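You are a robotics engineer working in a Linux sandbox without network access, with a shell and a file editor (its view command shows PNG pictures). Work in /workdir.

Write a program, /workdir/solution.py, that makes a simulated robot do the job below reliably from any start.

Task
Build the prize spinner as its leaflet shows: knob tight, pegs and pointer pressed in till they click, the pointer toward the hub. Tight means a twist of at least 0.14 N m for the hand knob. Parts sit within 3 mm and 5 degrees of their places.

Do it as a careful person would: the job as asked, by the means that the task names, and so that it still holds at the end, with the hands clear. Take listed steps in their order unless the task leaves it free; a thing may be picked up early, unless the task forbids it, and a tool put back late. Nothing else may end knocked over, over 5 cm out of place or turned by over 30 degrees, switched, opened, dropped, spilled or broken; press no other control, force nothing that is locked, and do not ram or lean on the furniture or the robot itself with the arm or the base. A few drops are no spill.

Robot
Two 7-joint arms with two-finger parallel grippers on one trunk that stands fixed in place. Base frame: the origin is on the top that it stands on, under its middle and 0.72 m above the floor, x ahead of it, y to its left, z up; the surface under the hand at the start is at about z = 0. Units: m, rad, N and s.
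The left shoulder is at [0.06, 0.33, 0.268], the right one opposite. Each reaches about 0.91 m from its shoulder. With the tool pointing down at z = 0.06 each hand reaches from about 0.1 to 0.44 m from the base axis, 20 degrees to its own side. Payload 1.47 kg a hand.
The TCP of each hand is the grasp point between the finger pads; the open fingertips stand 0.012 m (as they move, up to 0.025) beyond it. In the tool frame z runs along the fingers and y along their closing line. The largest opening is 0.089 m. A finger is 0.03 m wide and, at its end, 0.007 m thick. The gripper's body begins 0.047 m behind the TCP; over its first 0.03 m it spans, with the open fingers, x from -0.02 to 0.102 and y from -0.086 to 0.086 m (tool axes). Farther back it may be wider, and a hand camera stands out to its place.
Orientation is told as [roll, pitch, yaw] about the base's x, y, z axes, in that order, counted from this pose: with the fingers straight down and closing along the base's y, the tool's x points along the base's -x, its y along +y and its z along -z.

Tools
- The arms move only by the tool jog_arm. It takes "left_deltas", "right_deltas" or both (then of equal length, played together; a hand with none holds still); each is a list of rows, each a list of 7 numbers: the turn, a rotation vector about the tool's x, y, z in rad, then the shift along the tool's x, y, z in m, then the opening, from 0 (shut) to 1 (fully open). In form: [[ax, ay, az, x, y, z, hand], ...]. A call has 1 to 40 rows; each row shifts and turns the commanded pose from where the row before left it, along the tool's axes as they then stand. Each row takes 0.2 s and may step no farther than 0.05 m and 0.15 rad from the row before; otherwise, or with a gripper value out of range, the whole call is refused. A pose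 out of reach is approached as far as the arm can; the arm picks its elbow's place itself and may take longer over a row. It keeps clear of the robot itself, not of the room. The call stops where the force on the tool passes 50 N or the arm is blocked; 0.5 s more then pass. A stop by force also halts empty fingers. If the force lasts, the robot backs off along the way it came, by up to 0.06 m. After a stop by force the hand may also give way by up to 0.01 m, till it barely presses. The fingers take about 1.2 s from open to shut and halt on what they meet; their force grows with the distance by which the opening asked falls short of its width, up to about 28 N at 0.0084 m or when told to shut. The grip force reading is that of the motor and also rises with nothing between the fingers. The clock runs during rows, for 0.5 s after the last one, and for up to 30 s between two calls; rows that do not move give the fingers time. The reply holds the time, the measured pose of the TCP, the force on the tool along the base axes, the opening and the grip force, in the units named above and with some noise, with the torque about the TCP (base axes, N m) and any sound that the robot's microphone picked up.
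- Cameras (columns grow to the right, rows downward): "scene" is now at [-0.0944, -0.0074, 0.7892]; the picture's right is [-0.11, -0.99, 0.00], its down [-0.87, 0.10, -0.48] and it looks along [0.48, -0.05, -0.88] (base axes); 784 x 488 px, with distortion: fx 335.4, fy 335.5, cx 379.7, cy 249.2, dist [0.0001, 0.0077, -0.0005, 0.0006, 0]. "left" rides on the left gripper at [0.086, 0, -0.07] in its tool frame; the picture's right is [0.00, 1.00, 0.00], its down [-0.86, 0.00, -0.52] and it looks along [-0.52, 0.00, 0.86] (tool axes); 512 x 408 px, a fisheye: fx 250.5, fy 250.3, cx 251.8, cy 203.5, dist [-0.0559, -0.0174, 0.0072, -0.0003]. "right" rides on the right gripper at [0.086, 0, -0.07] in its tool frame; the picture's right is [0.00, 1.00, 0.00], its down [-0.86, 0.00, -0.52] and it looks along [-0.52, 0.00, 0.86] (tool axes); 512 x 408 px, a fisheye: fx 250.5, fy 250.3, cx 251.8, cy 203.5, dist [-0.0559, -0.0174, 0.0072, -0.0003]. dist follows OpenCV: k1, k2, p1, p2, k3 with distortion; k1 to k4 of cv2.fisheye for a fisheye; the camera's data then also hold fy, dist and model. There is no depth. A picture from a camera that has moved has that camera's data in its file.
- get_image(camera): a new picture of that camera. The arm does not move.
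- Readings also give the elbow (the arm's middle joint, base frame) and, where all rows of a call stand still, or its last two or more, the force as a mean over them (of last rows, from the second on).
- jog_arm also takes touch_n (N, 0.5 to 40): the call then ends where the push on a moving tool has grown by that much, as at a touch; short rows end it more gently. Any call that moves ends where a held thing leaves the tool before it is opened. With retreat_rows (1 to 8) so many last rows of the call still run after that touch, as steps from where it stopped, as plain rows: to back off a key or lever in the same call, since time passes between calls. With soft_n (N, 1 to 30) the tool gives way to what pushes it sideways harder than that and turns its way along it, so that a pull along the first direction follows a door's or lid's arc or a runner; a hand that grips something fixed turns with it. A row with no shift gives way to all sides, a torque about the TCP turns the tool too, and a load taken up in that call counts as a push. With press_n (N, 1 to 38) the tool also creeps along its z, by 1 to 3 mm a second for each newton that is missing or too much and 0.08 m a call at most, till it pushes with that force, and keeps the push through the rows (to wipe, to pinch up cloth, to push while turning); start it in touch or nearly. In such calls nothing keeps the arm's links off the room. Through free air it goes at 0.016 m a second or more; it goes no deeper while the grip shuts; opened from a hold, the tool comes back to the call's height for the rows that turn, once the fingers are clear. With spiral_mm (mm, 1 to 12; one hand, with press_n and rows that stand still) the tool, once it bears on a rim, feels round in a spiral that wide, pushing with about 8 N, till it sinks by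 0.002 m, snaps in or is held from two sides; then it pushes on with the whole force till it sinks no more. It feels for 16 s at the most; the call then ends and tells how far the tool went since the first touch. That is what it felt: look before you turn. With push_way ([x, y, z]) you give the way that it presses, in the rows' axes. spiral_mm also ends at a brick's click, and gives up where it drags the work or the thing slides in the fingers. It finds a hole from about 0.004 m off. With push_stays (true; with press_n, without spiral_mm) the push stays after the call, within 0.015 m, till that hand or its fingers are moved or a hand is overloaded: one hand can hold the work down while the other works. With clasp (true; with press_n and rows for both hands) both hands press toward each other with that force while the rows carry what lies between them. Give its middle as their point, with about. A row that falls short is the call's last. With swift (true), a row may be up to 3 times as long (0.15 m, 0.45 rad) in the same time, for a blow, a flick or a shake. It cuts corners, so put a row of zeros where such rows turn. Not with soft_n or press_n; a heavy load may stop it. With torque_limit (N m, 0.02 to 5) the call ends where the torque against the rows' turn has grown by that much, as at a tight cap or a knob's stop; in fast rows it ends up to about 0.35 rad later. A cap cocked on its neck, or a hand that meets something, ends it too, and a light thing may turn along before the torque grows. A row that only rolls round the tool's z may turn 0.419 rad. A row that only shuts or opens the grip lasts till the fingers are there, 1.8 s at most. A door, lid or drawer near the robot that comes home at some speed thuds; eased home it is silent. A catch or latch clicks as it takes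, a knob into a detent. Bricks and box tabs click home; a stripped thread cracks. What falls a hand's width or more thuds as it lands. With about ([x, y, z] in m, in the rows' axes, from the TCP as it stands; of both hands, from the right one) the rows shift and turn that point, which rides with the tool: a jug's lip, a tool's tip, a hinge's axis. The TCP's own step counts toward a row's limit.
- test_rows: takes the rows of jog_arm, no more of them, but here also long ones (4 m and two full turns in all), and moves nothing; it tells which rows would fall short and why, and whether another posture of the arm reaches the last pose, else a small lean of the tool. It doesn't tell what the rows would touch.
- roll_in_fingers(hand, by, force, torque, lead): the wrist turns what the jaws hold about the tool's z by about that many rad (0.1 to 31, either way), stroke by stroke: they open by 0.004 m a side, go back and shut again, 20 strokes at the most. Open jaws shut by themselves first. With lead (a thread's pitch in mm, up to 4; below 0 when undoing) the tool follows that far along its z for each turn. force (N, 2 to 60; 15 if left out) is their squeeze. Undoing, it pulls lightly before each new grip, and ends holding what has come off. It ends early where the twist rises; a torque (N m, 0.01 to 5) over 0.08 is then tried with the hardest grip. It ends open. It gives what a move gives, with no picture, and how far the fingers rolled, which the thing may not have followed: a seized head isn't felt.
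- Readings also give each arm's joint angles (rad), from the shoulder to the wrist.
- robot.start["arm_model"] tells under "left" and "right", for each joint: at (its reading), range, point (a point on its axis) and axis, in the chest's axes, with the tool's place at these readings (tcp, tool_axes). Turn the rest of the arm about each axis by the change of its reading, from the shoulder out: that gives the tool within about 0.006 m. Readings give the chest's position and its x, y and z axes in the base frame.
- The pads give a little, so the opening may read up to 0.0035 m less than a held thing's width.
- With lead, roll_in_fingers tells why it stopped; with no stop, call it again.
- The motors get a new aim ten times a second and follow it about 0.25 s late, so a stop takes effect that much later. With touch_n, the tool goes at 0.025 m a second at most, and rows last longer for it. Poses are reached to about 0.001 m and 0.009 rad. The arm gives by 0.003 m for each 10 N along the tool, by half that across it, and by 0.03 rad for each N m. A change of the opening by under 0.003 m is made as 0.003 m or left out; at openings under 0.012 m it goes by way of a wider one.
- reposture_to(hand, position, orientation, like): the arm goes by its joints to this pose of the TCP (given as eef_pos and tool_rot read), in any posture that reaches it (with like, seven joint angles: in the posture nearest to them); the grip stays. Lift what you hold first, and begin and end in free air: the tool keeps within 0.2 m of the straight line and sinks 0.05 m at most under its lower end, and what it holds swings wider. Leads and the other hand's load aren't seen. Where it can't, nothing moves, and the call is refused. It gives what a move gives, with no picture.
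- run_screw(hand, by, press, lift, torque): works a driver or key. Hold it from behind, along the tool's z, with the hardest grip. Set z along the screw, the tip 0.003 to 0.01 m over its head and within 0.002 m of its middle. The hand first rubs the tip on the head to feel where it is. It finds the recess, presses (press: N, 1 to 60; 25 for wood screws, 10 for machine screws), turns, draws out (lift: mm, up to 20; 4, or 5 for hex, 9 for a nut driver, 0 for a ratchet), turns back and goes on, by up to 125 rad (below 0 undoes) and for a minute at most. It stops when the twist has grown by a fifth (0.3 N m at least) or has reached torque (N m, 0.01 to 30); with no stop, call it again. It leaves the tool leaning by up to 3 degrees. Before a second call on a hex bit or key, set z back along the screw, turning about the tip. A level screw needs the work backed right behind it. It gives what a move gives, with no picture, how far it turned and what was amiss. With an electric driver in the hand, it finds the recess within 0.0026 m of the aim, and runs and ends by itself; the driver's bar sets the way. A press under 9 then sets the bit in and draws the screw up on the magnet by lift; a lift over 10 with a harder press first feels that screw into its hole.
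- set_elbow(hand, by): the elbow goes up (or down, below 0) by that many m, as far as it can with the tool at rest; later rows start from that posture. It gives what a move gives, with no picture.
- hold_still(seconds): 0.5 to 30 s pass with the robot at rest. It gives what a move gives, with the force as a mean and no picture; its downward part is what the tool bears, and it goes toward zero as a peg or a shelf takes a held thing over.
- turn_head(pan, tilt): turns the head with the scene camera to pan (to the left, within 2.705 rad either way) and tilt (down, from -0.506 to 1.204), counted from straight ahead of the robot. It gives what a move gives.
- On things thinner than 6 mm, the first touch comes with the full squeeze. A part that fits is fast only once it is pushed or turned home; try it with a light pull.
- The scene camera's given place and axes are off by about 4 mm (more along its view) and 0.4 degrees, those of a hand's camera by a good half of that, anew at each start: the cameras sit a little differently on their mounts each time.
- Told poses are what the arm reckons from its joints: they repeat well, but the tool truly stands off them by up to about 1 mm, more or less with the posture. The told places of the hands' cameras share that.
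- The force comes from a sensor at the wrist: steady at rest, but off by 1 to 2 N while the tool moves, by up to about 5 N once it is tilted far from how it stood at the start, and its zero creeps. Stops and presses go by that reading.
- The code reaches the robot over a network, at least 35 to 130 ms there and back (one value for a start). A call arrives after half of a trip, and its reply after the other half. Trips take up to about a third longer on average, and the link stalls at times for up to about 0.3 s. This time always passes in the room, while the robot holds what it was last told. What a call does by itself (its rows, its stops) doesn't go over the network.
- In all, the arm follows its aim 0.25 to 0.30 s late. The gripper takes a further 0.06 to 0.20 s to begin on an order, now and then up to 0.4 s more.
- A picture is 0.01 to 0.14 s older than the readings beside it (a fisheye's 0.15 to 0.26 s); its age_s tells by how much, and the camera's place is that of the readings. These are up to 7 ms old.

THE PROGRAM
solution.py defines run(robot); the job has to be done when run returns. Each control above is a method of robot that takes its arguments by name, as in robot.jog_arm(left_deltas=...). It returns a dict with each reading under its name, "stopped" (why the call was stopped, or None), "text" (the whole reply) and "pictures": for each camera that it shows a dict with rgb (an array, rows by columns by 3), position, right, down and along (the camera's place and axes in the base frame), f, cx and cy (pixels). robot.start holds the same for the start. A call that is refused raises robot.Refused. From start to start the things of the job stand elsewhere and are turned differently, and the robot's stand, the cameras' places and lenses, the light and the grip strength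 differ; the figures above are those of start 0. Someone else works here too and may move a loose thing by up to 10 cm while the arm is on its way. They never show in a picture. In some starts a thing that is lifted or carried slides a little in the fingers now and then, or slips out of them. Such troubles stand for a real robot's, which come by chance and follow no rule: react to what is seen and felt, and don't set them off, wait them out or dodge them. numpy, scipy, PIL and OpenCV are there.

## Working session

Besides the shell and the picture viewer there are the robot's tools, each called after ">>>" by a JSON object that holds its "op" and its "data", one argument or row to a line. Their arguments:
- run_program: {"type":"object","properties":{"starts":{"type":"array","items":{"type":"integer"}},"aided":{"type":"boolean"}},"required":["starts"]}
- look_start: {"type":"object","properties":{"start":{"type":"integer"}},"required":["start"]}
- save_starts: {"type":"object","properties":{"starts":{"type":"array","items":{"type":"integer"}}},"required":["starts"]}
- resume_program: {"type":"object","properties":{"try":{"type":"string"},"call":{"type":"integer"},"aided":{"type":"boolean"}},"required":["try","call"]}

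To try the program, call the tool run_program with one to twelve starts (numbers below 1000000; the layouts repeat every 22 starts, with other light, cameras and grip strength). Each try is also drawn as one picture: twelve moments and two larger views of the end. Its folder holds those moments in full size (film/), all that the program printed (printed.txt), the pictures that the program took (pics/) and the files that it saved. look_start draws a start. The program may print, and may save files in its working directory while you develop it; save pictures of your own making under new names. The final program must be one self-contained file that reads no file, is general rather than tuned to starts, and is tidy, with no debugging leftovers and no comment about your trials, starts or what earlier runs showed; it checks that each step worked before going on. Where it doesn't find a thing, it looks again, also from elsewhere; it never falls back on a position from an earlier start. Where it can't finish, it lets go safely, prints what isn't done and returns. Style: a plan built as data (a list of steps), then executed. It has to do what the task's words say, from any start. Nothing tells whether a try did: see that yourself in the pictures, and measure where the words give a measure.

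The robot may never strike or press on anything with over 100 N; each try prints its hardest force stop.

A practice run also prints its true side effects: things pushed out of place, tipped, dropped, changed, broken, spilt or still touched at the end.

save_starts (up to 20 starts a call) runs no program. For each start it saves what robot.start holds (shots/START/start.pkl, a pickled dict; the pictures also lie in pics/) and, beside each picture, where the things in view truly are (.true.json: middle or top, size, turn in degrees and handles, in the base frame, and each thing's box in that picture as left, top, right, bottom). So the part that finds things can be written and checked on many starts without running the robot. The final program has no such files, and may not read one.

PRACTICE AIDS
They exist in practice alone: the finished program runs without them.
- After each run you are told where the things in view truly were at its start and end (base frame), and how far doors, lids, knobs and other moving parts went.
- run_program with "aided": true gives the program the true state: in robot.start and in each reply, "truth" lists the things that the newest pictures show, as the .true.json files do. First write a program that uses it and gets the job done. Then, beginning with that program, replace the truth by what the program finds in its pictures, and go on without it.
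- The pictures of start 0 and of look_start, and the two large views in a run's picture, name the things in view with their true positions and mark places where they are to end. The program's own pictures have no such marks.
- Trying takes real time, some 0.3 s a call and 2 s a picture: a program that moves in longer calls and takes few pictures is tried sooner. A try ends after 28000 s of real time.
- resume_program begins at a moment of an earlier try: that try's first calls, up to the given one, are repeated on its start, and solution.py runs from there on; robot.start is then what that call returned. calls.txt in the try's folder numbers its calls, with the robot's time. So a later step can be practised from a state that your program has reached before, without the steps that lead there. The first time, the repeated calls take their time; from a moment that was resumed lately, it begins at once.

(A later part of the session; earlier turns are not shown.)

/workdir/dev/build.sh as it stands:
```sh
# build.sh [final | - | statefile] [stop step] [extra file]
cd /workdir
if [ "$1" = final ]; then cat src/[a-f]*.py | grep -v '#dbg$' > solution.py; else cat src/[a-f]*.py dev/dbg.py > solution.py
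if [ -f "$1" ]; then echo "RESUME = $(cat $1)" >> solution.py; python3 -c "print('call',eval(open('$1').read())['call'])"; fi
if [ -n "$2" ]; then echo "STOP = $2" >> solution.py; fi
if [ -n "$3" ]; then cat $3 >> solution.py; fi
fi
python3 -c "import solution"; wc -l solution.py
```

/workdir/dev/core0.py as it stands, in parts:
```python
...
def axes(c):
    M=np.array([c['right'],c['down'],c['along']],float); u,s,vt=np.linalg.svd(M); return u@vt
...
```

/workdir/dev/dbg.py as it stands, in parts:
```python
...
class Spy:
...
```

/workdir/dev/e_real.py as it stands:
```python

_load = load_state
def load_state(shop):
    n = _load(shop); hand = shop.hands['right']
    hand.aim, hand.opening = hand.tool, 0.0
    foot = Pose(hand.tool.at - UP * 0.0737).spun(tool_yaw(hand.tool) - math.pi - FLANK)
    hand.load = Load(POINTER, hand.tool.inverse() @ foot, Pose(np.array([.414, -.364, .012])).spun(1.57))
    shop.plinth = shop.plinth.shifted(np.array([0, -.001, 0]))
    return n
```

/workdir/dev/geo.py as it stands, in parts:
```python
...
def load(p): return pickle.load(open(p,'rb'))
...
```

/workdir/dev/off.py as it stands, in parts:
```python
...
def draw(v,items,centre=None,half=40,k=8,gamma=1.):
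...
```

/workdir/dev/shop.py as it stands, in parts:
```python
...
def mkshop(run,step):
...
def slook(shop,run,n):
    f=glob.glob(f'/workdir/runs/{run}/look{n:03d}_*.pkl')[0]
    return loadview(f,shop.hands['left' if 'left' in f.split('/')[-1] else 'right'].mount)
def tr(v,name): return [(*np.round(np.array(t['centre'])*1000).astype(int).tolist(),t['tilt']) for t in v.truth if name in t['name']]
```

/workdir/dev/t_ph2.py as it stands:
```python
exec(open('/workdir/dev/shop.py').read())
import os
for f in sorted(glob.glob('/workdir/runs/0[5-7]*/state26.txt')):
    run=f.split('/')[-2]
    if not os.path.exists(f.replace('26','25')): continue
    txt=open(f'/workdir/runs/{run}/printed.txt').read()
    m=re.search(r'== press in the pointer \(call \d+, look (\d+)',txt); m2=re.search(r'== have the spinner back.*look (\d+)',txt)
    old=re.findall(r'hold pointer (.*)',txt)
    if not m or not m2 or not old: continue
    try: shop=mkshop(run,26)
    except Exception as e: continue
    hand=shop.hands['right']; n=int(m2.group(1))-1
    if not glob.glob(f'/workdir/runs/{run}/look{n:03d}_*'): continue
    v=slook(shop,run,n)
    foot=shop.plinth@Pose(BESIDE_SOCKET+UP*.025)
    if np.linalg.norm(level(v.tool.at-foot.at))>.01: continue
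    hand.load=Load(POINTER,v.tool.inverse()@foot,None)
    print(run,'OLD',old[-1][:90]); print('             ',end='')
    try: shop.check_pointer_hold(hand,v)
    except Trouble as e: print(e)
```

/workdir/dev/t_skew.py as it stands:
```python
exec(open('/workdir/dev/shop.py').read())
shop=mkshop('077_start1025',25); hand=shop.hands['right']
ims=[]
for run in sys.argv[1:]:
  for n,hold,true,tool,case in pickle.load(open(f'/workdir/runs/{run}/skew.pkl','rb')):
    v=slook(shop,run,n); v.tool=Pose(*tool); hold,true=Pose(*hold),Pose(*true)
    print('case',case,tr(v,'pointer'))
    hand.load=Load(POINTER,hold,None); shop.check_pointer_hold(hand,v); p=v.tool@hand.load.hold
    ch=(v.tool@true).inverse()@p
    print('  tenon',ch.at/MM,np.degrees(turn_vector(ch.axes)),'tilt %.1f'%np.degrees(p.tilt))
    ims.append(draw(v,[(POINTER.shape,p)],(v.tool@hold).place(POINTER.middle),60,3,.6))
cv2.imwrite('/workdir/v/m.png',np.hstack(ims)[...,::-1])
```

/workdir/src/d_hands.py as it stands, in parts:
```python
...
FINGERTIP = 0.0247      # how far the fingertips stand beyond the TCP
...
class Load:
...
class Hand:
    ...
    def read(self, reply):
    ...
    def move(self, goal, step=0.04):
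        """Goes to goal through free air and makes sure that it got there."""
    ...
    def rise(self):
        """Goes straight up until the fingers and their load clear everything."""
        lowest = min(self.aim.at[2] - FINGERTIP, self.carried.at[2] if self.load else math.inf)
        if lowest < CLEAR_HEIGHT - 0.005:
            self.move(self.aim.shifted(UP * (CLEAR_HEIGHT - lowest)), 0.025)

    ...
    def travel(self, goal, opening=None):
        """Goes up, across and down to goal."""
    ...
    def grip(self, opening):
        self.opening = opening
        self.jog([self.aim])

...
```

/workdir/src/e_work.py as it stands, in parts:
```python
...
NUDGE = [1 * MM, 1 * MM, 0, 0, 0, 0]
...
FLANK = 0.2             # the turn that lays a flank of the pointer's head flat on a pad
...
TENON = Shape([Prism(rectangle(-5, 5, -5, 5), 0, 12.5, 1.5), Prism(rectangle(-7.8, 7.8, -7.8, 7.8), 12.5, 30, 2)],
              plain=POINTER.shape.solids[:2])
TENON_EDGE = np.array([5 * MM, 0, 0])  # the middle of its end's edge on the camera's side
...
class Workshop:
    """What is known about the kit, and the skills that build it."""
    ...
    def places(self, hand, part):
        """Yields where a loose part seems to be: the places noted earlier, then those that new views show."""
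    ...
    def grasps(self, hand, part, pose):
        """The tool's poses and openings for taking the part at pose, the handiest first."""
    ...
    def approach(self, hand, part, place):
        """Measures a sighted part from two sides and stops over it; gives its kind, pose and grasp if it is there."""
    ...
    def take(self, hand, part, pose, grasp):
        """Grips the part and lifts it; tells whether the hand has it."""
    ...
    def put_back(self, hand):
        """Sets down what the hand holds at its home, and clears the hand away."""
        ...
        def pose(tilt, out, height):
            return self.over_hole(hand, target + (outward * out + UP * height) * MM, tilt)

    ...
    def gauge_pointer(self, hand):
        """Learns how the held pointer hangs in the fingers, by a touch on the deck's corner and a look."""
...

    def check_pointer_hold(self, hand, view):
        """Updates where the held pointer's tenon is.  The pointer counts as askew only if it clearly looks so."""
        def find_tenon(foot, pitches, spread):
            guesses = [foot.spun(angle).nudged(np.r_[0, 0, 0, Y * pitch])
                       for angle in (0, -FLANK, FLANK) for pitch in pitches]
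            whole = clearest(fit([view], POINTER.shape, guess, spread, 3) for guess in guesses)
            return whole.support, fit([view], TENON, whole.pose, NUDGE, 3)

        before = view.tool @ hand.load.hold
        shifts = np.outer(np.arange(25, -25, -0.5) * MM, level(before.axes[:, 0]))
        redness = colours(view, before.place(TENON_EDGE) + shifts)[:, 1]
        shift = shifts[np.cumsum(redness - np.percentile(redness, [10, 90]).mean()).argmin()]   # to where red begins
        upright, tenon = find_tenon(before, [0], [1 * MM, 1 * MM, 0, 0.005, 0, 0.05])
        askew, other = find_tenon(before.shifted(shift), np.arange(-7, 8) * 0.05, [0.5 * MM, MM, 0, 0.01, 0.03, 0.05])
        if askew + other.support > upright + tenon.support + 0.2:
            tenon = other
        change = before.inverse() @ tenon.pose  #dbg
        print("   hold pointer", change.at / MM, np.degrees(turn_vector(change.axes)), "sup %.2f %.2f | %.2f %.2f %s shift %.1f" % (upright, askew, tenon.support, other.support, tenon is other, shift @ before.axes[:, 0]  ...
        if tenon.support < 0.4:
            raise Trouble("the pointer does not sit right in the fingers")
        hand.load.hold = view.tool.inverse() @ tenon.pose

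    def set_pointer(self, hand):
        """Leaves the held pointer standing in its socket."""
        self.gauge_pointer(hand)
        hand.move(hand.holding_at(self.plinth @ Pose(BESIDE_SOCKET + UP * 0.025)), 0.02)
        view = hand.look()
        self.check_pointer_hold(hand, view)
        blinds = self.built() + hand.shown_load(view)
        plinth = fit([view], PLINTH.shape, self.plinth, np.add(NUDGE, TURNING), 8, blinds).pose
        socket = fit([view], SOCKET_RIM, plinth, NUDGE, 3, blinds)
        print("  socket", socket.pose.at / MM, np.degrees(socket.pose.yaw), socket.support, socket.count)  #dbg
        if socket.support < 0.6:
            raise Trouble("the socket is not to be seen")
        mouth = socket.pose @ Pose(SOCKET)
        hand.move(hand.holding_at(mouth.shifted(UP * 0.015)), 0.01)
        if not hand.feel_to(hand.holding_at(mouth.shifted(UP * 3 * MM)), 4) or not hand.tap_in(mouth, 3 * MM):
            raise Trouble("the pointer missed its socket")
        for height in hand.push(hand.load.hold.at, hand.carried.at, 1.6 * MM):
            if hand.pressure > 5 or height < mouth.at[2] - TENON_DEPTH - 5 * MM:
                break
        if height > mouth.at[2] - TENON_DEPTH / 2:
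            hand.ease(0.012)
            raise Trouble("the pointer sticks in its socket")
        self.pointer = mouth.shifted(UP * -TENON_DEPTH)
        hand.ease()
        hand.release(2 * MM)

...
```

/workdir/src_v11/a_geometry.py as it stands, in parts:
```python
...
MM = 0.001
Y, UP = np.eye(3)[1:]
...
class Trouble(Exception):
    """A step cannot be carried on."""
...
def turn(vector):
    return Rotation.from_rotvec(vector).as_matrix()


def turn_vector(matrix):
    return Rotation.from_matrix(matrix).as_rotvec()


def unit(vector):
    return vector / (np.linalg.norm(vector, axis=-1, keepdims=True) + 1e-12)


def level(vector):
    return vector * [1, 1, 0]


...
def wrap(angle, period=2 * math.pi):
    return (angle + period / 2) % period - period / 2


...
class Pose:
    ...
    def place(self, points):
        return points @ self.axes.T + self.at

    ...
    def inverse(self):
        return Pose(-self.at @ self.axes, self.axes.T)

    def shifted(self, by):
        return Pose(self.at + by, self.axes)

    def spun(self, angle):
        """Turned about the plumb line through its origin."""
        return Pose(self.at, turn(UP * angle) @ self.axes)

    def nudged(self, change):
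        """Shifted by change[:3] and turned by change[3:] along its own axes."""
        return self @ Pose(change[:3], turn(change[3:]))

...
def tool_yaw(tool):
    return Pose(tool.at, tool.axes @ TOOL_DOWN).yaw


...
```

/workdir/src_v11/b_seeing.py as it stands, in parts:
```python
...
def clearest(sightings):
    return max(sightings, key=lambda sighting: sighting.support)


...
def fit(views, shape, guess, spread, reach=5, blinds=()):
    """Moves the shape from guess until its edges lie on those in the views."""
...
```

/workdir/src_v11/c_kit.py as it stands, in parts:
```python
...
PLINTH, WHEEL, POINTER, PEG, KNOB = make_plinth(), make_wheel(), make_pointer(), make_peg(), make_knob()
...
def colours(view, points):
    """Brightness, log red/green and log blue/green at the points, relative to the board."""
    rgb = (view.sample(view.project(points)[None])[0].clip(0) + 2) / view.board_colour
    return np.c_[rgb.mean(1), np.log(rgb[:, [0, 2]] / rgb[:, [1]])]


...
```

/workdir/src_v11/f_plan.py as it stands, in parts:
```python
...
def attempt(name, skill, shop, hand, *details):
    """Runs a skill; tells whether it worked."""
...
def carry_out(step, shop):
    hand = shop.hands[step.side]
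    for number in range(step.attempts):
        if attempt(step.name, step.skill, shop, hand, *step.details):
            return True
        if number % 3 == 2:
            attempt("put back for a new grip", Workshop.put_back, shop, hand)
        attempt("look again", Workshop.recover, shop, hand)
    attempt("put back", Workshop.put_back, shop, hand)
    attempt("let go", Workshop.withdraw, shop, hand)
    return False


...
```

```bash
cd /workdir; grep -v '^\s*$' runs/080_start1025/printed.txt | grep -v 'found\|grasp:\|survey\|  tug' | cut -c1-180 | head -150
```

```text
== press in the pointer (call 0, look 0, t 1219)
   T look 0 [405.0, -142.0, 186.0] [('pointer', 385, -144, 134, 9)]
   follow [293.9207 -79.7362  59.1354] yaw 0.04 tilt 0.00 sup 0.90 74
  gauge 10.644538528409859
   T look 1 [406.0, -143.0, 145.0] [('pointer', 386, -145, 94, 9)]
   hold pointer [ 0.4444  0.1268 -0.    ] [ 0.1153  0.0215 11.6405] sup 0.39 0.49 | 0.35 0.39 False shift -18.0
press in the pointer: the pointer does not sit right in the fingers
   T look 2 [295.0, -50.0, 210.0] [('pointer', 296, -29, 159, 10)]
   follow [293.651  -78.7359  59.145 ] yaw -0.16 tilt 0.03 sup 0.91 122
   plinth yaw -0.85
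   T look 3 [406.0, -140.0, 196.0] [('pointer', 385, -143, 145, 10)]
   follow [293.2607 -79.4748  59.1451] yaw -0.40 tilt 0.05 sup 0.91 76
  gauge -0.39791107065084014
   T look 4 [406.0, -141.0, 146.0] [('pointer', 385, -144, 95, 11)]
   hold pointer [-19.0683  -2.5611  -0.4368] [  0.765  -20.042   15.6007] sup 0.38 0.48 | 0.43 0.43 True shift -18.5
   T look 5 [453.0, -107.0, 134.0] []
   hold pointer [-0.1336 -0.3158  0.0004] [-0.1961 -0.0012 15.4514] sup 0.45 0.56 | 0.42 0.43 False shift 1.5
  socket [293.4228 -80.0816  36.1556] -0.7281436499657702 0.9642857313156128 28
     tap 0 [0.5 0.4 0.3] 2.4
     tap 1 [0.5 0.4 0.3] 2.1
     tap 2 [0.1 0.2 0.2] 2.0
     tap 3 [0.7 0.8 0.4] 2.7
     tap 4 [-0.1 -0.4 -0.2] 2.2
     tap 5 [ 1.3 -0.1  0.4] 2.3
     tap 6 [-0.1  1.1 -0. ] 2.5
     tap 7 [ 0.2 -0.1 -0.1] 2.0
     tap 8 [1.1 0.9 0.4] 2.5
     tap 9 [0.  0.7 0.1] 2.6
     tap 10 [ 1.2 -0.3  0.1] 2.2
     tap 11 [ 1.4  0.9 -0.1] 2.7
     tap 12 [-0.1  0.  -0.2] 2.5
     tap 13 [ 1.7  0.3 -0.1] 3.4
     tap 14 [ 0.4  1.4 -0.6] 1.1
     tap 14 [ 0.9  1.9 -1. ] 2.8
     tap 15 [ 1.3 -0.2 -1. ] 3.1
     tap 16 [ 1.6  2.1 -1.6] 2.8
     tap 17 [-0.1  1.7 -1.4] 2.4
     tap 18 [ 1.9  0.1 -1.6] 1.8
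     tap 19 [ 1.1  2.5 -2.8] 0.6
     tap 19 [ 1.2  2.5 -3.3] 1.6
     push z 32.25 F 3.1 side [0.43 0.06] f [0. 0.]
     push z 31.56 F 4.2 side [ 1.06 -0.24] f [ 1.  -0.2]
     push z 30.81 F 5.5 side [ 1.79 -0.71] f [ 1.8 -0.3]
press in the pointer: the pointer sticks in its socket
   T look 6 [295.0, -49.0, 209.0] [('pointer', 296, -25, 159, 17)]
   follow [293.8176 -78.9226  59.1404] yaw -0.16 tilt 0.04 sup 0.92 122
   plinth yaw -0.97
   T look 7 [449.0, -159.0, 183.0] []
   follow [293.3158 -80.705   59.155 ] yaw 0.37 tilt 0.03 sup 0.83 28
  gauge -2.451901765839863
   T look 8 [448.0, -161.0, 131.0] []
   hold pointer [ 1.782  -0.0487  0.001 ] [-0.1166 -0.0238 -9.7642] sup 0.41 0.52 | 0.36 0.43 False shift -9.0
press in the pointer: the pointer does not sit right in the fingers
   put back [-0.1217 -0.0726 -0.5183] stopped in row 6 (right hand): the force on the tool changed by as much as was asked; the commanded pose now lies on the row's line, as far al
   T look 9 [295.0, -52.0, 210.0] []
   follow [293.4692 -79.0444  59.1416] yaw -0.18 tilt 0.04 sup 0.92 120
   plinth yaw -0.88
   T look 10 [341.0, -259.0, 200.0] []
   T look 11 [357.0, -358.0, 200.0] []
   T look 12 [345.0, -174.0, 200.0] []
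   T look 13 [333.0, 0.0, 201.0] []
   T look 14 [294.0, -265.0, 200.0] []
   T look 15 [312.0, -347.0, 200.0] []
   T look 16 [301.0, -191.0, 200.0] []
   T look 17 [300.0, -33.0, 200.0] []
   T look 18 [295.0, -50.0, 210.0] []
   follow [293.5372 -78.8802  59.1288] yaw -0.16 tilt 0.06 sup 0.90 122
   plinth yaw -0.91
   T look 19 [341.0, -260.0, 200.0] []
   T look 20 [401.0, -310.0, 180.0] []
   T look 21 [411.0, -363.0, 123.0] []
   foot [ 412.7849 -362.0404    8.0711]
   T look 22 [429.0, -323.0, 90.0] []
   measured [ 424.4118 -341.1172   21.4854] tilt 83 way 75 sup 0.86
  gripped 0.0218 [ 0.0928  0.3529 -8.5365]
   T look 23 [430.0, -321.0, 40.0] [('pointer', 425, -341, 28, 84)]
   centred by -0.18907863574352257
   lay out: lean 1.05 tilt 1.46 False
   put back [-0.2864  0.5342  0.0133] stopped in row 7 (right hand): the force on the tool changed by as much as was asked; the commanded pose now lies on the row's line, as far al
   T look 24 [400.0, -335.0, 180.0] []
   T look 25 [405.0, -361.0, 123.0] []
   T look 26 [413.0, -378.0, 94.0] []
   measured [ 414.0184 -343.3542   19.819 ] tilt 84 way -89 sup 0.89
  gripped 0.0218 [-0.0649  0.3183 -8.391 ]
   T look 27 [414.0, -377.0, 39.0] [('pointer', 415, -343, 28, 84)]
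   centred by -0.061394862174157794
   ~ 147 jog_arm ['stopped in row 5 (right hand): the held thing left the tool; the commanded pose is now the measured one']
press in the pointer: the toppled pointer slipped out of the fingers
   T look 28 [295.0, -48.0, 211.0] []
   follow [293.9375 -78.975   59.1426] yaw -0.19 tilt 0.04 sup 0.92 122
   plinth yaw -0.89
   T look 29 [400.0, -364.0, 200.0] []
   T look 30 [400.0, -342.0, 180.0] []
   T look 31 [403.0, -379.0, 122.0] []
   T look 32 [412.0, -392.0, 92.0] []
   measured [ 412.4509 -371.8107   22.2976] tilt 84 way -91 sup 0.80
  gripped 0.0221 [ 0.3491  0.3004 -4.1875]
   T look 33 [412.0, -392.0, 45.0] [('pointer', 413, -371, 29, 84)]
   centred by 0.40501339489773525
   lay out: lean 1.05 tilt 1.47 False
   put back [-0.177  -0.3891  0.0472] stopped in row 7 (right hand): the force on the tool changed by as much as was asked; the commanded pose now lies on the row's line, as far al
   T look 34 [399.0, -334.0, 179.0] []
   T look 35 [404.0, -365.0, 131.0] []
   T look 36 [414.0, -378.0, 93.0] []
   measured [ 415.2836 -342.8515   19.3513] tilt 85 way -90 sup 0.87
  gripped 0.0218 [-0.1005 -0.1762 -8.8627]
   T look 37 [415.0, -377.0, 38.0] [('pointer', 416, -343, 28, 84)]
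   centred by -0.30551278872120724
   lay out: lean -0.43 tilt 0.00 True
   put back [ 1.1051 -0.6481 -0.8586] stopped in row 7 (right hand): the force on the tool changed by as much as was asked; the commanded pose now lies on the row's line, as far al
   T look 38 [399.0, -335.0, 180.0] []
   T look 39 [415.0, -366.0, 121.0] []
   foot [ 415.1805 -366.427    12.1576]
  gripped 0.0218 [-0.5893 -0.1928  0.8   ]
   T look 40 [414.0, -366.0, 86.0] [('pointer', 416, -374, 44, 1)]
   centred by 0.5699115268263388
   T look 41 [406.0, -141.0, 184.0] [('pointer', 398, -141, 142, 2)]
   follow [293.5131 -79.5028  59.1424] yaw -0.19 tilt 0.03 sup 0.87 72
  gauge 2.01086082876261
   T look 42 [405.0, -141.0, 135.0] [('pointer', 397, -141, 93, 1)]
   hold pointer [-1.7138 -0.1361 -0.0001] [0.6496 0.     4.3671] sup 0.69 0.72 | 0.65 0.65 False shift -2.0
   T look 43 [407.0, -100.0, 135.0] [('pointer', 399, -101, 93, 1)]
   hold pointer [-1.0144 -0.103  -0.0011] [ 0.0818 -0.0506 -3.1632] sup 0.70 0.74 | 0.67 0.71 False shift 0.0
  socket [293.715  -79.9838  36.1556] -0.8263618395203177 0.9285714030265808 28
     tap 0 [-0.  -0.5 -0.7] 0.3
     tap 0 [ 0.1 -0.3 -1. ] 4.1
     tap 1 [ 0.1 -0.2 -1. ] 3.8
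     tap 2 [ 0.1 -0.1 -1.1] 3.8
     tap 3 [ 0.   0.1 -1.2] 3.2
     tap 4 [-0.2 -0.2 -1.3] 2.6
     tap 5 [ 0.4 -0.4 -0.8] 3.6
     tap 6 [-0.6  0.1 -2.6] -0.3
     tap 6 [-0.8 -0.  -3.8] -0.3
     push z 31.26 F -0.4 side [0.1 0.1] f [ 0.3 -0.3]
     push z 28.96 F 0.1 side [0.3 0.2] f [-0.2  0.1]
     push z 27.86 F 0.2 side [0.4 0.2] f [-0.2  0. ]
     push z 26.76 F -0.1 side [0.2 0.3] f [ 0.  -0.4]
     push z 25.46 F 2.3 side [0.1 0.4] f [-0.7 -0.5]
     push z 25.36 F 4.7 side [0.21 0.43] f [-1.5 -1. ]
     push z 25.37 F 8.5 side [0.26 0.47] f [-2.9 -0.6]
     push z 89.60 F -0.1 side [-0.14 -0.54] f [ 0.2 -0.2]
     push z 88.40 F 1.1 side [0.16 0.66] f [-0.1 -0.2]
     push z 88.30 F 4.2 side [0.46 0.16] f [-0.8  0.1]
     push z 88.20 F 7.6 side [0.4  0.21] f [-1.1  0. ]
     push z 88.20 F 9.4 side [0.6  0.41] f [-1.5 -0.3]
     push z 88.10 F 12.8 side [0.65 0.72] f [-1.8 -0.8]
     push z 88.10 F 14.3 side [0.42 0.43] f [-0.7 -0.4]
   ~ 269 jog_arm ['heard: snap']
     push z 87.10 F 16.6 side [0.07 0.03] f [-1.4 -0.8]
== have the spinner back in its place (call 270, look 44, t 1697)
```

```bash
cd /workdir; cat > /tmp/ed.py <<'EOF'
s=open('/workdir/src/e_work.py').read()
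a=s.index('    def check_pointer_hold'); b=s.index('        change = before.inverse() @ tenon.pose  #dbg')
s=s[:a]+'''    def check_pointer_hold(self, hand, view):
        """Updates where the held pointer's tenon is.  The pointer counts as askew only if it clearly looks so."""
        def find_tenon(foot, pitches, spread):
            guesses = [Pose(foot, turn(pitch * view.tool.axes[:, 1]) @ before.spun(angle).axes)
                       for angle in (0, -FLANK, FLANK) for pitch in pitches]
            whole = clearest(fit([view], POINTER.shape, guess, spread, 3) for guess in guesses)
            return whole.support, fit([view], TENON, whole.pose, NUDGE, 3)

        before = view.tool @ hand.load.hold
        shifts = np.outer(np.arange(25, -25, -0.5) * MM, unit(level(view.tool.axes[:, 0])))
        redness = colours(view, before.place(TENON_EDGE) + shifts)[:, 1]
        shift = shifts[np.cumsum(redness - np.percentile(redness, [10, 90]).mean()).argmin()]   # to where red begins
        upright, tenon = find_tenon(before.at, [0], [1 * MM, 1 * MM, 0, 0.005, 0, 0.05])
        askew, other = find_tenon(before.at + shift, np.arange(-7, 8) * 0.05, [0.5 * MM, 1 * MM, 0, 0.01, 0.03, 0.05])
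        if askew + other.support > upright + tenon.support + 0.2:
            tenon = other
'''+s[b:]
open('/workdir/src/e_work.py','w').write(s)
EOF
python3 /tmp/ed.py; python3 dev/t_skew.py 079_start1025; cat > /tmp/t.py <<'EOF'
exec(open('/workdir/dev/shop.py').read())
shop=mkshop('077_start1025',25); hand=shop.hands['right']; ims=[]
for n,z in ((1,.0843),(4,.084)):
    v=slook(shop,'080_start1025',n)
    foot=Pose(v.tool.at-UP*z).spun(tool_yaw(v.tool)-math.pi-FLANK)
    hand.load=Load(POINTER,v.tool.inverse()@foot,None); print(tr(v,'pointer'))
    try: shop.check_pointer_hold(hand,v)
    except Trouble as e: print(e)
    p=v.tool@hand.load.hold; print(p.place(np.array([-.0065,0,.032]))/MM,np.degrees(p.tilt))
    ims.append(draw(v,[(POINTER.shape,p)],foot.place(POINTER.middle),60,5,.6))
cv2.imwrite('/workdir/v/m.png',np.hstack(ims)[...,::-1])
EOF
python3 /tmp/t.py
```

```text
case (0, 0, 0) [(398, -142, 93, 1)]
   hold pointer [ 0.04 -0.39 -0.  ] [-0.06 -0.    1.15] sup 0.74 0.74 | 0.74 0.74 False shift 0.0
  tenon [ 0.04 -0.39  0.29] [-0.06 -0.    1.15] tilt 0.2
case (-8, 10, 0.15) [(400, -141, 94, 6)]
   hold pointer [-1.87 -0.79  0.05] [-0.86  5.6   0.5 ] sup 0.54 0.65 | 0.72 0.72 True shift -1.5
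  tenon [ 0.23 -0.41  0.7 ] [ 0.84 -2.83  0.47] tilt 5.7
case (8, 10, -0.15) [(397, -142, 92, 11)]
   hold pointer [ 4.84 -0.24  0.14] [  1.88 -11.46   0.16] sup 0.48 0.77 | 0.67 0.67 True shift 3.9
  tenon [ 2.43 -0.73 -1.28] [ 0.21 -3.03  0.19] tilt 11.7
[(386, -145, 94, 9)]
   hold pointer [-18.36  -3.98   0.2 ] [-1.44  8.55  1.24] sup 0.40 0.73 | 0.63 0.63 True shift -17.2
[ 385.49 -145.42   93.9 ] 8.667004895002718
[(385, -144, 95, 11)]
   hold pointer [-17.45  -4.69  -0.07] [-2.04  8.46  1.52] sup 0.39 0.69 | 0.62 0.62 True shift -18.1
[ 386.36 -144.44   94.22] 8.70089891700517
```

View /workdir/v/m.png

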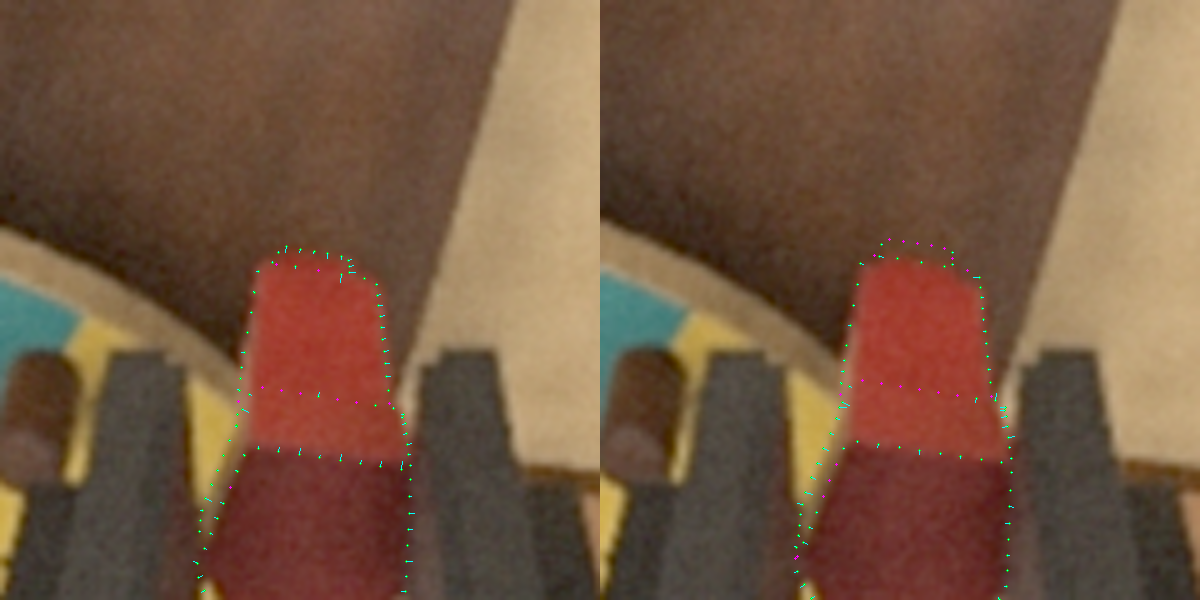

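```bash
cd /workdir; sh dev/build.sh runs/077_start1025/state25.txt 99 dev/e_real.py
```

```text
call 599
2065 solution.py
```

>>> {"op": "resume_program", "data": {
  "try": "075_start1025",
  "call": 727,
  "aided": true
}}

```text
start 1025: the program ran to its end; ended at 1374 s after 126 calls; force stops 0; side effects: none; picture: runs/081_start1025/film.png
truly, at the start (base frame, m): spinner plinth middle [0.318, -0.079, 0.055], turned -91.0 degrees; axle collar middle [0.249, 0.327, 0.019], turned -91.0 degrees; thrust bearing middle [0.248, 0.252, 0.017], turned -91.0 degrees; thick washer middle [0.379, -0.398, 0.022], turned -91.0 degrees; painted wheel middle [0.421, 0.273, 0.026], turned -91.0 degrees; wheel peg middle [0.236, -0.223, 0.029], turned -1.0 degrees; wheel peg middle [0.236, -0.281, 0.029], turned -1.0 degrees; wheel peg middle [0.235, -0.339, 0.029], turned -1.0 degrees; wheel peg middle [0.234, -0.397, 0.029], turned -1.0 degrees; wheel peg middle [0.296, -0.223, 0.029], turned -1.0 degrees; wheel peg middle [0.296, -0.281, 0.029], turned -1.0 degrees; wheel peg middle [0.295, -0.339, 0.029], turned -1.0 degrees; wheel peg middle [0.294, -0.397, 0.029], turned -1.0 degrees; hand knob middle [0.38, -0.32, 0.023], turned -1.0 degrees; wheel pointer middle [0.38, -0.24, 0.046], turned -91.0 degrees; spinner board middle [0.359, -0.029, 0.013], turned -91.0 degrees
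truly, at the end (base frame, m): spinner plinth middle [0.318, -0.079, 0.055], turned -91.0 degrees; thick washer middle [0.294, -0.078, 0.088], turned -147.0 degrees; painted wheel middle [0.294, -0.078, 0.072], turned -90.0 degrees; wheel peg middle [0.368, -0.048, 0.075], turned 129.0 degrees; wheel peg middle [0.22, -0.047, 0.075], turned -68.0 degrees; wheel peg middle [0.22, -0.109, 0.076], turned -19.0 degrees; wheel peg middle [0.368, -0.11, 0.076], turned 142.0 degrees; wheel peg middle [0.325, -0.004, 0.076], turned -167.0 degrees; wheel peg middle [0.263, -0.152, 0.075], turned 22.0 degrees; wheel peg middle [0.324, -0.152, 0.075], turned 76.0 degrees; wheel peg middle [0.263, -0.004, 0.076], turned -82.0 degrees; hand knob middle [0.293, -0.079, 0.102], turned 93.0 degrees; wheel pointer middle [0.4, -0.08, 0.056], turned -91.0 degrees; spinner board middle [0.359, -0.029, 0.013], turned -91.0 degrees; leaflet middle [0.632, -0.27, 0.133], turned -90.0 degrees; leaflet middle [0.632, 0.17, 0.133], turned -90.0 degrees
```

```bash
cd /workdir; grep -v '^\s*$' runs/081_start1025/printed.txt | grep -v 'found\|grasp:\|survey\|  tug' | cut -c1-180 | head -80
```

```text
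== press in the pointer (call 0, look 0, t 1219)
   T look 0 [404.0, -142.0, 185.0] [('pointer', 383, -146, 132, 1)]
   follow [293.5091 -79.5419  59.1403] yaw -0.11 tilt 0.03 sup 0.87 74
  gauge 11.64439112845899
   T look 1 [406.0, -142.0, 146.0] [('pointer', 384, -146, 93, 2)]
   hold pointer [-16.1938  -5.1984   0.069 ] [-1.6175  2.2535  8.5624] sup 0.39 0.75 | 0.86 0.86 True shift -15.7
   T look 2 [419.0, -102.0, 146.0] [('pointer', 400, -101, 92, 2)]
   hold pointer [ 0.076  -0.7534 -0.0003] [-0.0754  0.0269  8.0435] sup 0.66 0.81 | 0.81 0.84 False shift 1.0
  socket [293.4798 -79.7807  36.1556] -0.7027927845716065 1.0 28
     tap 0 [ 0.  -0.4 -0.5] 0.6
     tap 0 [-0.  -0.4 -0.7] 2.3
     tap 1 [-0.  -0.4 -0.7] 2.7
     tap 2 [ 0.7 -0.2 -0.3] 2.6
     tap 3 [ 1.   0.1 -0.3] 3.2
     tap 4 [ 0.2  0.4 -0.3] 3.7
     tap 5 [ 0.5  0.  -0.5] 2.7
     tap 6 [ 0.2  0.9 -0.2] 3.4
     tap 7 [ 0.4 -0.2 -0.6] 2.6
     tap 8 [ 1.2  1.1 -0.3] 3.2
     tap 9 [-0.1  1.3 -0.2] 3.3
     tap 10 [ 1.1 -0.4 -1. ] 2.6
     tap 11 [ 0.4  2.2 -0.3] 3.1
     tap 12 [-0.5  0.7 -0.3] 3.4
     tap 13 [ 1.8  0.8 -0.4] 3.6
     tap 14 [-0.   2.1 -0.1] 3.4
     tap 15 [ 0.6  0.2 -0.5] 3.2
     tap 16 [ 1.   2.5 -0.3] 3.5
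     tap 17 [-0.7  1.2 -0.3] 2.7
     tap 18 [ 1.3  0.5 -0.4] 2.9
     tap 19 [ 0.6  3.  -0.3] 3.5
     tap 20 [-0.3  0.6 -0.6] 2.7
     tap 21 [ 1.8  2.  -0.3] 4.0
     tap 22 [-0.6  2.9 -0.3] 3.3
     tap 23 [ 0.6  0.6 -0.4] 3.1
     tap 24 [ 1.2  3.2 -0.4] 3.8
     tap 25 [-1.  2.  0.] 2.9
     tap 26 [ 1.8  2.3 -0.3] 4.2
     tap 27 [-0.2  4.  -0.2] 2.7
     tap 28 [-0.2  1.6 -0.3] 3.2
     tap 29 [ 1.4  3.7 -0.3] 3.2
     tap 30 [-1.3  3.6 -0.2] 2.6
     tap 31 [ 1.5  1.9 -0.6] 4.0
     tap 32 [ 0.5  5.  -0.4] 4.2
     tap 33 [-1.2  2.6 -0.2] 3.1
     tap 34 [ 1.7  2.8 -0.3] 3.3
     tap 35 [-0.9  4.3 -0.4] 4.4
     tap 36 [ 0.2  2.2 -0.3] 3.1
     tap 37 [ 1.3  4.6 -0.3] 3.7
     tap 38 [-1.2  3.8 -0.7] 3.2
     tap 39 [ 1.3  2.7 -0.5] 3.4
     tap 40 [-0.5  5.1 -0.3] 4.2
     tap 41 [-0.8  2.6 -0.6] 3.2
     tap 42 [ 1.6  4.8 -0.3] 3.3
     tap 43 [-1.5  4.8 -0.4] 2.9
     tap 44 [ 0.3  3.1 -0.4] 3.1
     tap 45 [ 0.8  6.1 -0.5] 3.6
     tap 46 [-2.1  4.  -0.5] 2.9
     tap 47 [ 1.8  4.2 -0.3] 3.0
     tap 48 [-1.   6.2 -0.5] 3.3
     tap 49 [-0.6  3.  -0.3] 2.9
     tap 50 [ 1.6  6.1 -0.4] 3.6
     tap 51 [-1.9  4.9 -0.6] 4.3
     tap 52 [ 0.9  4.  -0.5] 3.7
     tap 53 [-0.1  7.  -0.4] 3.7
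     tap 54 [-1.7  4.  -0.5] 2.7
     tap 55 [ 1.4  5.4 -0.5] 3.2
     tap 56 [-1.7  6.6 -0.4] 3.2
     tap 57 [-0.1  3.5 -0.7] 3.0
     tap 58 [ 0.9  7.  -0.8] 3.2
     tap 59 [-2.1  4.6 -0.6] 2.7
press in the pointer: the pointer missed its socket
   resync right [-1.2     5.3     0.1429] [-0.0002 -0.002  -0.001 ] [0.5 0.1 0.3]
   T look 3 [295.0, -49.0, 210.0] [('pointer', 296, -23, 158, 6)]
   follow [293.5826 -78.6626  59.1399] yaw -0.22 tilt 0.03 sup 0.92 121
   plinth yaw -0.89
   T look 4 [419.0, -142.0, 197.0] [('pointer', 395, -138, 144, 3)]
   follow [293.7124 -79.1911  59.1552] yaw -0.37 tilt 0.03 sup 1.00 32
  gauge -0.7848544555272632
   T look 5 [418.0, -142.0, 147.0] [('pointer', 394, -138, 93, 4)]
   hold pointer [-6.9156  0.7367  0.089 ] [-0.3198  5.693  -6.814 ] sup 0.72 0.81 | 0.83 0.83 True shift -6.0
```

```bash
cd /workdir; grep -v '^\s*$' runs/081_start1025/printed.txt | grep -v 'found\|grasp:\|survey\|  tug' | cut -c1-180 | sed -n '80,100p'; cat > /tmp/t.py <<'EOF'
exec(open('/workdir/dev/shop.py').read())
shop=mkshop('077_start1025',25); hand=shop.hands['right']; ims=[]
for n in (1,2,5,6):
    v=slook(shop,'081_start1025',n)
    t=[t for t in v.truth if 'pointer' in t['name']][0]; print(n,t['centre'],t['yaw']+90,t['tilt'],'tool yaw',np.degrees(wrap(tool_yaw(v.tool)-math.pi)))
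    c=np.array(t['centre']); res=[]
    for yaw in np.radians(np.arange(-24,25,4)):
        g=Pose(c).spun(yaw)@Pose(np.array([.0065,0,-.032]))
        s=clearest(fit([v],POINTER.shape,g.nudged(np.r_[0,0,0,Y*p]),[MM,MM,0,.01,.03,.001],3) for p in (0,-.05,.05)); tn=fit([v],TENON,s.pose,NUDGE,3)
        res.append((s.support,s)); print('   yaw %.0f sup %.2f ten %.2f tilt %.1f'%(np.degrees(yaw),s.support,tn.support,np.degrees(s.pose.tilt)))
    p=max(res,key=lambda r:r[0])[1].pose
    ims.append(draw(v,[(POINTER.shape,p)],p.place(POINTER.middle)+UP*.01,60,3,.6))
cv2.imwrite('/workdir/v/m.png',np.hstack(ims)[...,::-1])
EOF
python3 /tmp/t.py
```

```text
   hold pointer [-6.9156  0.7367  0.089 ] [-0.3198  5.693  -6.814 ] sup 0.72 0.81 | 0.83 0.83 True shift -6.0
   T look 6 [418.0, -102.0, 148.0] [('pointer', 399, -101, 93, 2)]
   hold pointer [-0.0021 -0.2618  0.    ] [-0.3089 -0.      0.1605] sup 0.81 0.85 | 0.86 0.84 False shift 1.0
  socket [293.354  -79.4213  36.1556] -0.8559984374828957 1.0 28
     tap 0 [ 0.3  0.1 -1. ] 0.5
     tap 0 [ 0.5  0.2 -1.2] 2.7
     tap 1 [ 0.4  0.1 -1.3] 1.4
     tap 1 [-0.7  0.  -3.5] 0.0
     push z 30.72 F 0.2 side [0.2 0.1] f [ 0.2 -0.3]
     push z 29.42 F 0.1 side [0.4 0.1] f [ 0.4 -0.2]
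     push z 28.12 F 0.2 side [ 0.5 -0.2] f [ 0.5 -0.2]
     push z 26.00 F -0.1 side [ 0.77 -0.1 ] f [0.9 0.2]
     push z 25.78 F 1.7 side [-0.33 -0.19] f [ 1.6 -0.4]
     push z 25.58 F 4.0 side [-0.23 -0.09] f [ 1.7 -1.1]
     push z 25.28 F 7.5 side [-0.13  0.03] f [ 0.9 -2. ]
     push z 89.00 F 0.2 side [-0.16 -0.09] f [ 0.  -0.4]
     push z 88.40 F 0.8 side [ 0.04 -0.29] f [ 0.3 -0.2]
     push z 88.30 F 4.1 side [0.34 0.01] f [-0.6 -0.8]
     push z 88.30 F 5.7 side [ 0.41 -0.24] f [-0.3 -0.3]
     push z 88.20 F 9.4 side [0.56 0.01] f [-1.4 -0.8]
     push z 88.20 F 11.0 side [0.56 0.11] f [-0.6 -1. ]
1 [0.384, -0.146, 0.093] 7.0 2 tool yaw 10.232605302737072
   yaw -24 sup 0.57 ten 0.45 tilt 2.3
   yaw -20 sup 0.46 ten 0.42 tilt 4.0
   yaw -16 sup 0.47 ten 0.40 tilt 0.3
   yaw -12 sup 0.45 ten 0.35 tilt 3.3
   yaw -8 sup 0.54 ten 0.50 tilt 1.6
   yaw -4 sup 0.54 ten 0.53 tilt 2.0
   yaw 0 sup 0.67 ten 0.72 tilt 1.5
   yaw 4 sup 0.73 ten 0.70 tilt 3.8
   yaw 8 sup 0.72 ten 0.83 tilt 4.4
   yaw 12 sup 0.60 ten 0.67 tilt 2.2
   yaw 16 sup 0.49 ten 0.32 tilt 1.7
   yaw 20 sup 0.42 ten 0.38 tilt 2.2
   yaw 24 sup 0.40 ten 0.30 tilt 0.4
2 [0.4, -0.101, 0.092] -1.0 2 tool yaw 1.8410721420769065
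   yaw -24 sup 0.46 ten 0.45 tilt 0.4
   yaw -20 sup 0.49 ten 0.41 tilt 0.9
   yaw -16 sup 0.49 ten 0.41 tilt 0.9
   yaw -12 sup 0.50 ten 0.56 tilt 1.7
   yaw -8 sup 0.64 ten 0.76 tilt 3.0
   yaw -4 sup 0.74 ten 0.82 tilt 1.5
   yaw 0 sup 0.76 ten 0.86 tilt 1.8
   yaw 4 sup 0.56 ten 0.62 tilt 1.5
   yaw 8 sup 0.45 ten 0.32 tilt 1.8
   yaw 12 sup 0.44 ten 0.33 tilt 1.7
   yaw 16 sup 0.47 ten 0.36 tilt 3.8
   yaw 20 sup 0.40 ten 0.37 tilt 3.9
   yaw 24 sup 0.38 ten 0.34 tilt 0.4
5 [0.394, -0.138, 0.093] -8.0 4 tool yaw -6.311220213767247
   yaw -24 sup 0.47 ten 0.54 tilt 2.3
   yaw -20 sup 0.56 ten 0.71 tilt 2.4
   yaw -16 sup 0.62 ten 0.61 tilt 4.0
   yaw -12 sup 0.66 ten 0.60 tilt 3.7
   yaw -8 sup 0.82 ten 0.78 tilt 3.6
   yaw -4 sup 0.62 ten 0.44 tilt 3.1
   yaw 0 sup 0.46 ten 0.35 tilt 3.0
   yaw 4 sup 0.40 ten 0.23 tilt 1.1
   yaw 8 sup 0.42 ten 0.26 tilt 0.3
   yaw 12 sup 0.38 ten 0.30 tilt 1.9
   yaw 16 sup 0.38 ten 0.33 tilt 2.9
   yaw 20 sup 0.38 ten 0.36 tilt 1.0
   yaw 24 sup 0.35 ten 0.36 tilt 0.8
6 [0.399, -0.101, 0.093] 0.0 2 tool yaw 0.9263922191304736
   yaw -24 sup 0.42 ten 0.48 tilt 3.0
   yaw -20 sup 0.40 ten 0.33 tilt 3.5
   yaw -16 sup 0.41 ten 0.37 tilt 2.3
   yaw -12 sup 0.58 ten 0.72 tilt 2.2
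   yaw -8 sup 0.67 ten 0.64 tilt 2.3
   yaw -4 sup 0.74 ten 0.80 tilt 1.8
   yaw 0 sup 0.85 ten 0.84 tilt 1.6
   yaw 4 sup 0.79 ten 0.83 tilt 1.8
   yaw 8 sup 0.61 ten 0.69 tilt 2.5
   yaw 12 sup 0.49 ten 0.34 tilt 1.0
   yaw 16 sup 0.42 ten 0.31 tilt 0.7
   yaw 20 sup 0.42 ten 0.38 tilt 2.3
   yaw 24 sup 0.45 ten 0.38 tilt 2.9
```

View /workdir/v/m.png

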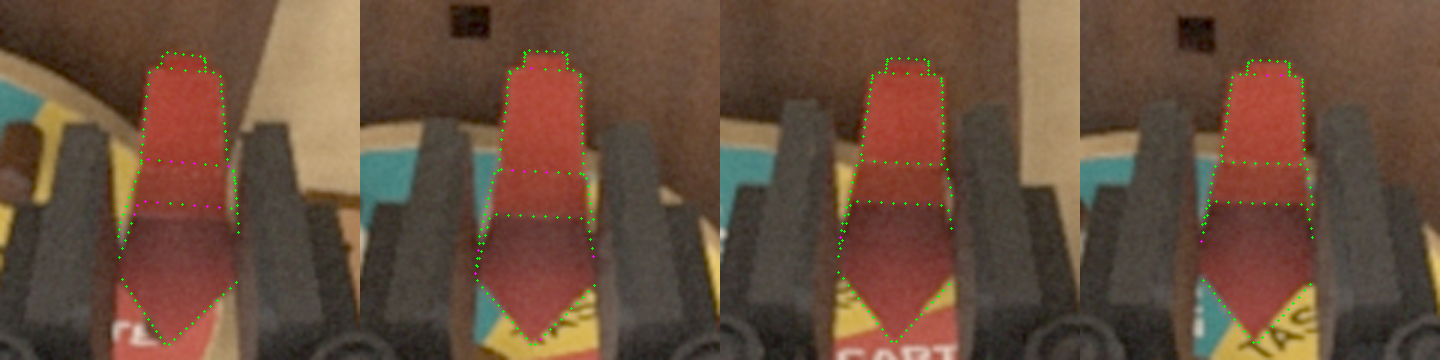

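```bash
cd /workdir; cat > /tmp/ed.py <<'EOF'
s=open('/workdir/src/e_work.py').read()
a=s.index('    def check_pointer_hold'); b=s.index('    def set_pointer')
s=s[:a]+'''    def check_pointer_hold(self, hand, view):
        """Updates where the held pointer's tenon is.  The pointer counts as askew only if it clearly looks so."""
        def find_pointer(foot, pitches, spread):
            guesses = [Pose(foot, turn(pitch * view.tool.axes[:, 1]) @ before.spun(angle).axes)
                       for angle in (0, -FLANK, FLANK) for pitch in pitches]
            return clearest(fit([view], POINTER.shape, guess, spread, 3) for guess in guesses)

        before = view.tool @ hand.load.hold
        shifts = np.outer(np.arange(25, -25, -0.5) * MM, unit(level(view.tool.axes[:, 0])))
        redness = colours(view, before.place(TENON_EDGE) + shifts)[:, 1]
        shift = shifts[np.cumsum(redness - np.percentile(redness, [10, 90]).mean()).argmin()]   # to where red begins
        upright = find_pointer(before.at, [0], [1 * MM, 1 * MM, 0, 0.005, 0.005, 0.05])
        askew = find_pointer(before.at + shift, np.arange(-7, 8) * 0.05, [0.5 * MM, 1 * MM, 0, 0.01, 0.03, 0.05])
        tenon = fit([view], TENON, (askew if askew.support > upright.support + 0.08 else upright).pose, NUDGE, 3)
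        change = before.inverse() @ tenon.pose  #dbg
        print("   hold pointer", change.at / MM, np.degrees(turn_vector(change.axes)), "sup %.2f %.2f | %.2f shift %.1f" % (upright.support, askew.support, tenon.support, shift @ before.axes[:, 0] / MM))  #dbg
        if tenon.support < 0.45:
            raise Trouble("the pointer does not sit right in the fingers")
        hand.load.hold = view.tool.inverse() @ tenon.pose

'''+s[b:]
open('/workdir/src/e_work.py','w').write(s)
EOF
python3 /tmp/ed.py; python3 dev/t_ph2.py 2>&1 | sed 's/  */ /g' | paste - - | sed 's/OLD \(\[[^]]*\]\).*hold pointer/\1/' | cut -c1-210 | awk '{print}' | tail -40 | cut -d']' -f2- | sort -t'|' -k2 | head -8
cat > dev/e_skew.py <<'EOF'

def skewed_pick(shop, hand, dx, dz, pitch):
    """picks the pointer with a skewed grip and leaves the nominal hold in the hand"""
    shop.fetch0 = None
    for place in shop.places(hand, POINTER):
        found = shop.approach(hand, POINTER, place)
        if found: break
    kind, pose, grasp = found
    tip = grasp @ Pose(UP * (FINGERTIP - 0.011))
    skew = (tip.shifted(UP * dz * MM) @ Pose(np.array([dx * MM, 0, 0]), turn(Y * pitch))) @ Pose(UP * -(FINGERTIP - 0.011))
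    hand.move(skew.shifted(UP * 0.04))
    assert shop.take(hand, kind, pose, skew)
    hand.load.hold = grasp.inverse() @ skew @ hand.load.hold
def _run(robot):
    robot = Spy(robot); shop = Workshop(robot); load_state(shop); hand = shop.hands['right']
    home = None
    for case in CASES:
        print("== case", case)
        skewed_pick(shop, hand, *case)
        home = hand.load.home
        for n in range(3):
            if attempt("set", Workshop.set_pointer, shop, hand): break
            attempt("look again", Workshop.recover, shop, hand)
        else:
            print("FAILED"); return
        # take it out again and stand it in its holder
        seat = shop.pointer.shifted(UP * 1.3 * MM); shop.pointer = None
        hand.grip(0.04); hand.rise()
        grasp, opening = next(shop.grasps(hand, POINTER, seat))
        hand.travel(grasp.shifted(UP * 0.03), opening)
        assert shop.take(hand, POINTER, seat, grasp)
        hand.load.home = home
        shop.gauge_pointer(hand)
        shop.put_back(hand); shop.sighted[POINTER] = [home.at]
CASES = [(-8, 10, .15), (8, 10, -.15), (8, 8, .15), (-8, 6, -.15), (0, 5, .28), (0, 3, -.28), (5, 0, 0), (3, 4, .08)]
EOF
sh dev/build.sh runs/077_start1025/state25.txt 99 dev/e_skew.py
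```

```text
 [-0.26 -1.1 -0. ] [ 0.03 -0.01 -1.19] sup 0.69 0.71 | 0.59 shift 0.5
 [ 0.99 -0.7 0. ] [-0.23 -0.58 1.27] sup 0.69 0.74 | 0.61 shift 1.0
 [ 0.9 -0.93 0. ] [-0.08 -0.84 1.24] sup 0.85 0.81 | 0.65 shift 0.5
 [-0.21 -0.89 -0. ] [-0.05 -0.43 1.42] sup 0.71 0.70 | 0.66 shift 0.0
 [-5.45 -1.38 0. ] [-0.03 1.15 1.63] sup 0.46 0.74 | 0.68 shift -4.9
 [ 0.21 -0.98 0. ] [ 0.14 -0.54 0.05] sup 0.74 0.74 | 0.68 shift 0.0
 [ 0.89 -0.43 -0. ] [-0.03 0.03 -0.74] sup 0.60 0.59 | 0.68 shift 1.0
 [-0.54 -0.27 -0. ] [-0.29 -0.5 2.35] sup 0.83 0.82 | 0.69 shift -0.5
call 599
2089 solution.py
```

>>> {"op": "resume_program", "data": {
  "try": "077_start1025",
  "call": 599,
  "aided": true
}}

```text
start 1025: the program ran to its end; ended at 1638 s after 536 calls; force stops 0; side effects: none; picture: runs/082_start1025/film.png
truly, at the start (base frame, m): spinner plinth middle [0.318, -0.079, 0.055], turned -91.0 degrees; axle collar middle [0.249, 0.327, 0.019], turned -91.0 degrees; thrust bearing middle [0.248, 0.252, 0.017], turned -91.0 degrees; thick washer middle [0.379, -0.398, 0.022], turned -91.0 degrees; painted wheel middle [0.421, 0.273, 0.026], turned -91.0 degrees; wheel peg middle [0.236, -0.223, 0.029], turned -1.0 degrees; wheel peg middle [0.236, -0.281, 0.029], turned -1.0 degrees; wheel peg middle [0.235, -0.339, 0.029], turned -1.0 degrees; wheel peg middle [0.234, -0.397, 0.029], turned -1.0 degrees; wheel peg middle [0.296, -0.223, 0.029], turned -1.0 degrees; wheel peg middle [0.296, -0.281, 0.029], turned -1.0 degrees; wheel peg middle [0.295, -0.339, 0.029], turned -1.0 degrees; wheel peg middle [0.294, -0.397, 0.029], turned -1.0 degrees; hand knob middle [0.38, -0.32, 0.023], turned -1.0 degrees; wheel pointer middle [0.38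, -0.24, 0.046], turned -91.0 degrees; spinner board middle [0.359, -0.029, 0.013], turned -91.0 degrees
truly, at the end (base frame, m): spinner plinth middle [0.318, -0.079, 0.055], turned -91.0 degrees; thick washer middle [0.293, -0.078, 0.088], turned -145.0 degrees; painted wheel middle [0.293, -0.078, 0.072], turned -91.0 degrees; wheel peg middle [0.263, -0.003, 0.075], turned -138.0 degrees; wheel peg middle [0.218, -0.107, 0.076], turned -28.0 degrees; wheel peg middle [0.261, -0.151, 0.075], turned 30.0 degrees; wheel peg middle [0.367, -0.11, 0.075], turned 142.0 degrees; wheel peg middle [0.325, -0.004, 0.075], turned -176.0 degrees; wheel peg middle [0.322, -0.152, 0.076], turned 66.0 degrees; wheel peg middle [0.367, -0.048, 0.075], turned 162.0 degrees; wheel peg middle [0.219, -0.046, 0.075], turned -40.0 degrees; hand knob middle [0.293, -0.078, 0.102], turned 93.0 degrees; wheel pointer middle [0.38, -0.24, 0.046], turned -87.0 degrees; spinner board middle [0.359, -0.029, 0.013], turned -91.0 degrees; leaflet middle [0.632, -0.27, 0.133], turned -90.0 degrees; leaflet middle [0.632, 0.17, 0.133], turned -90.0 degrees
```

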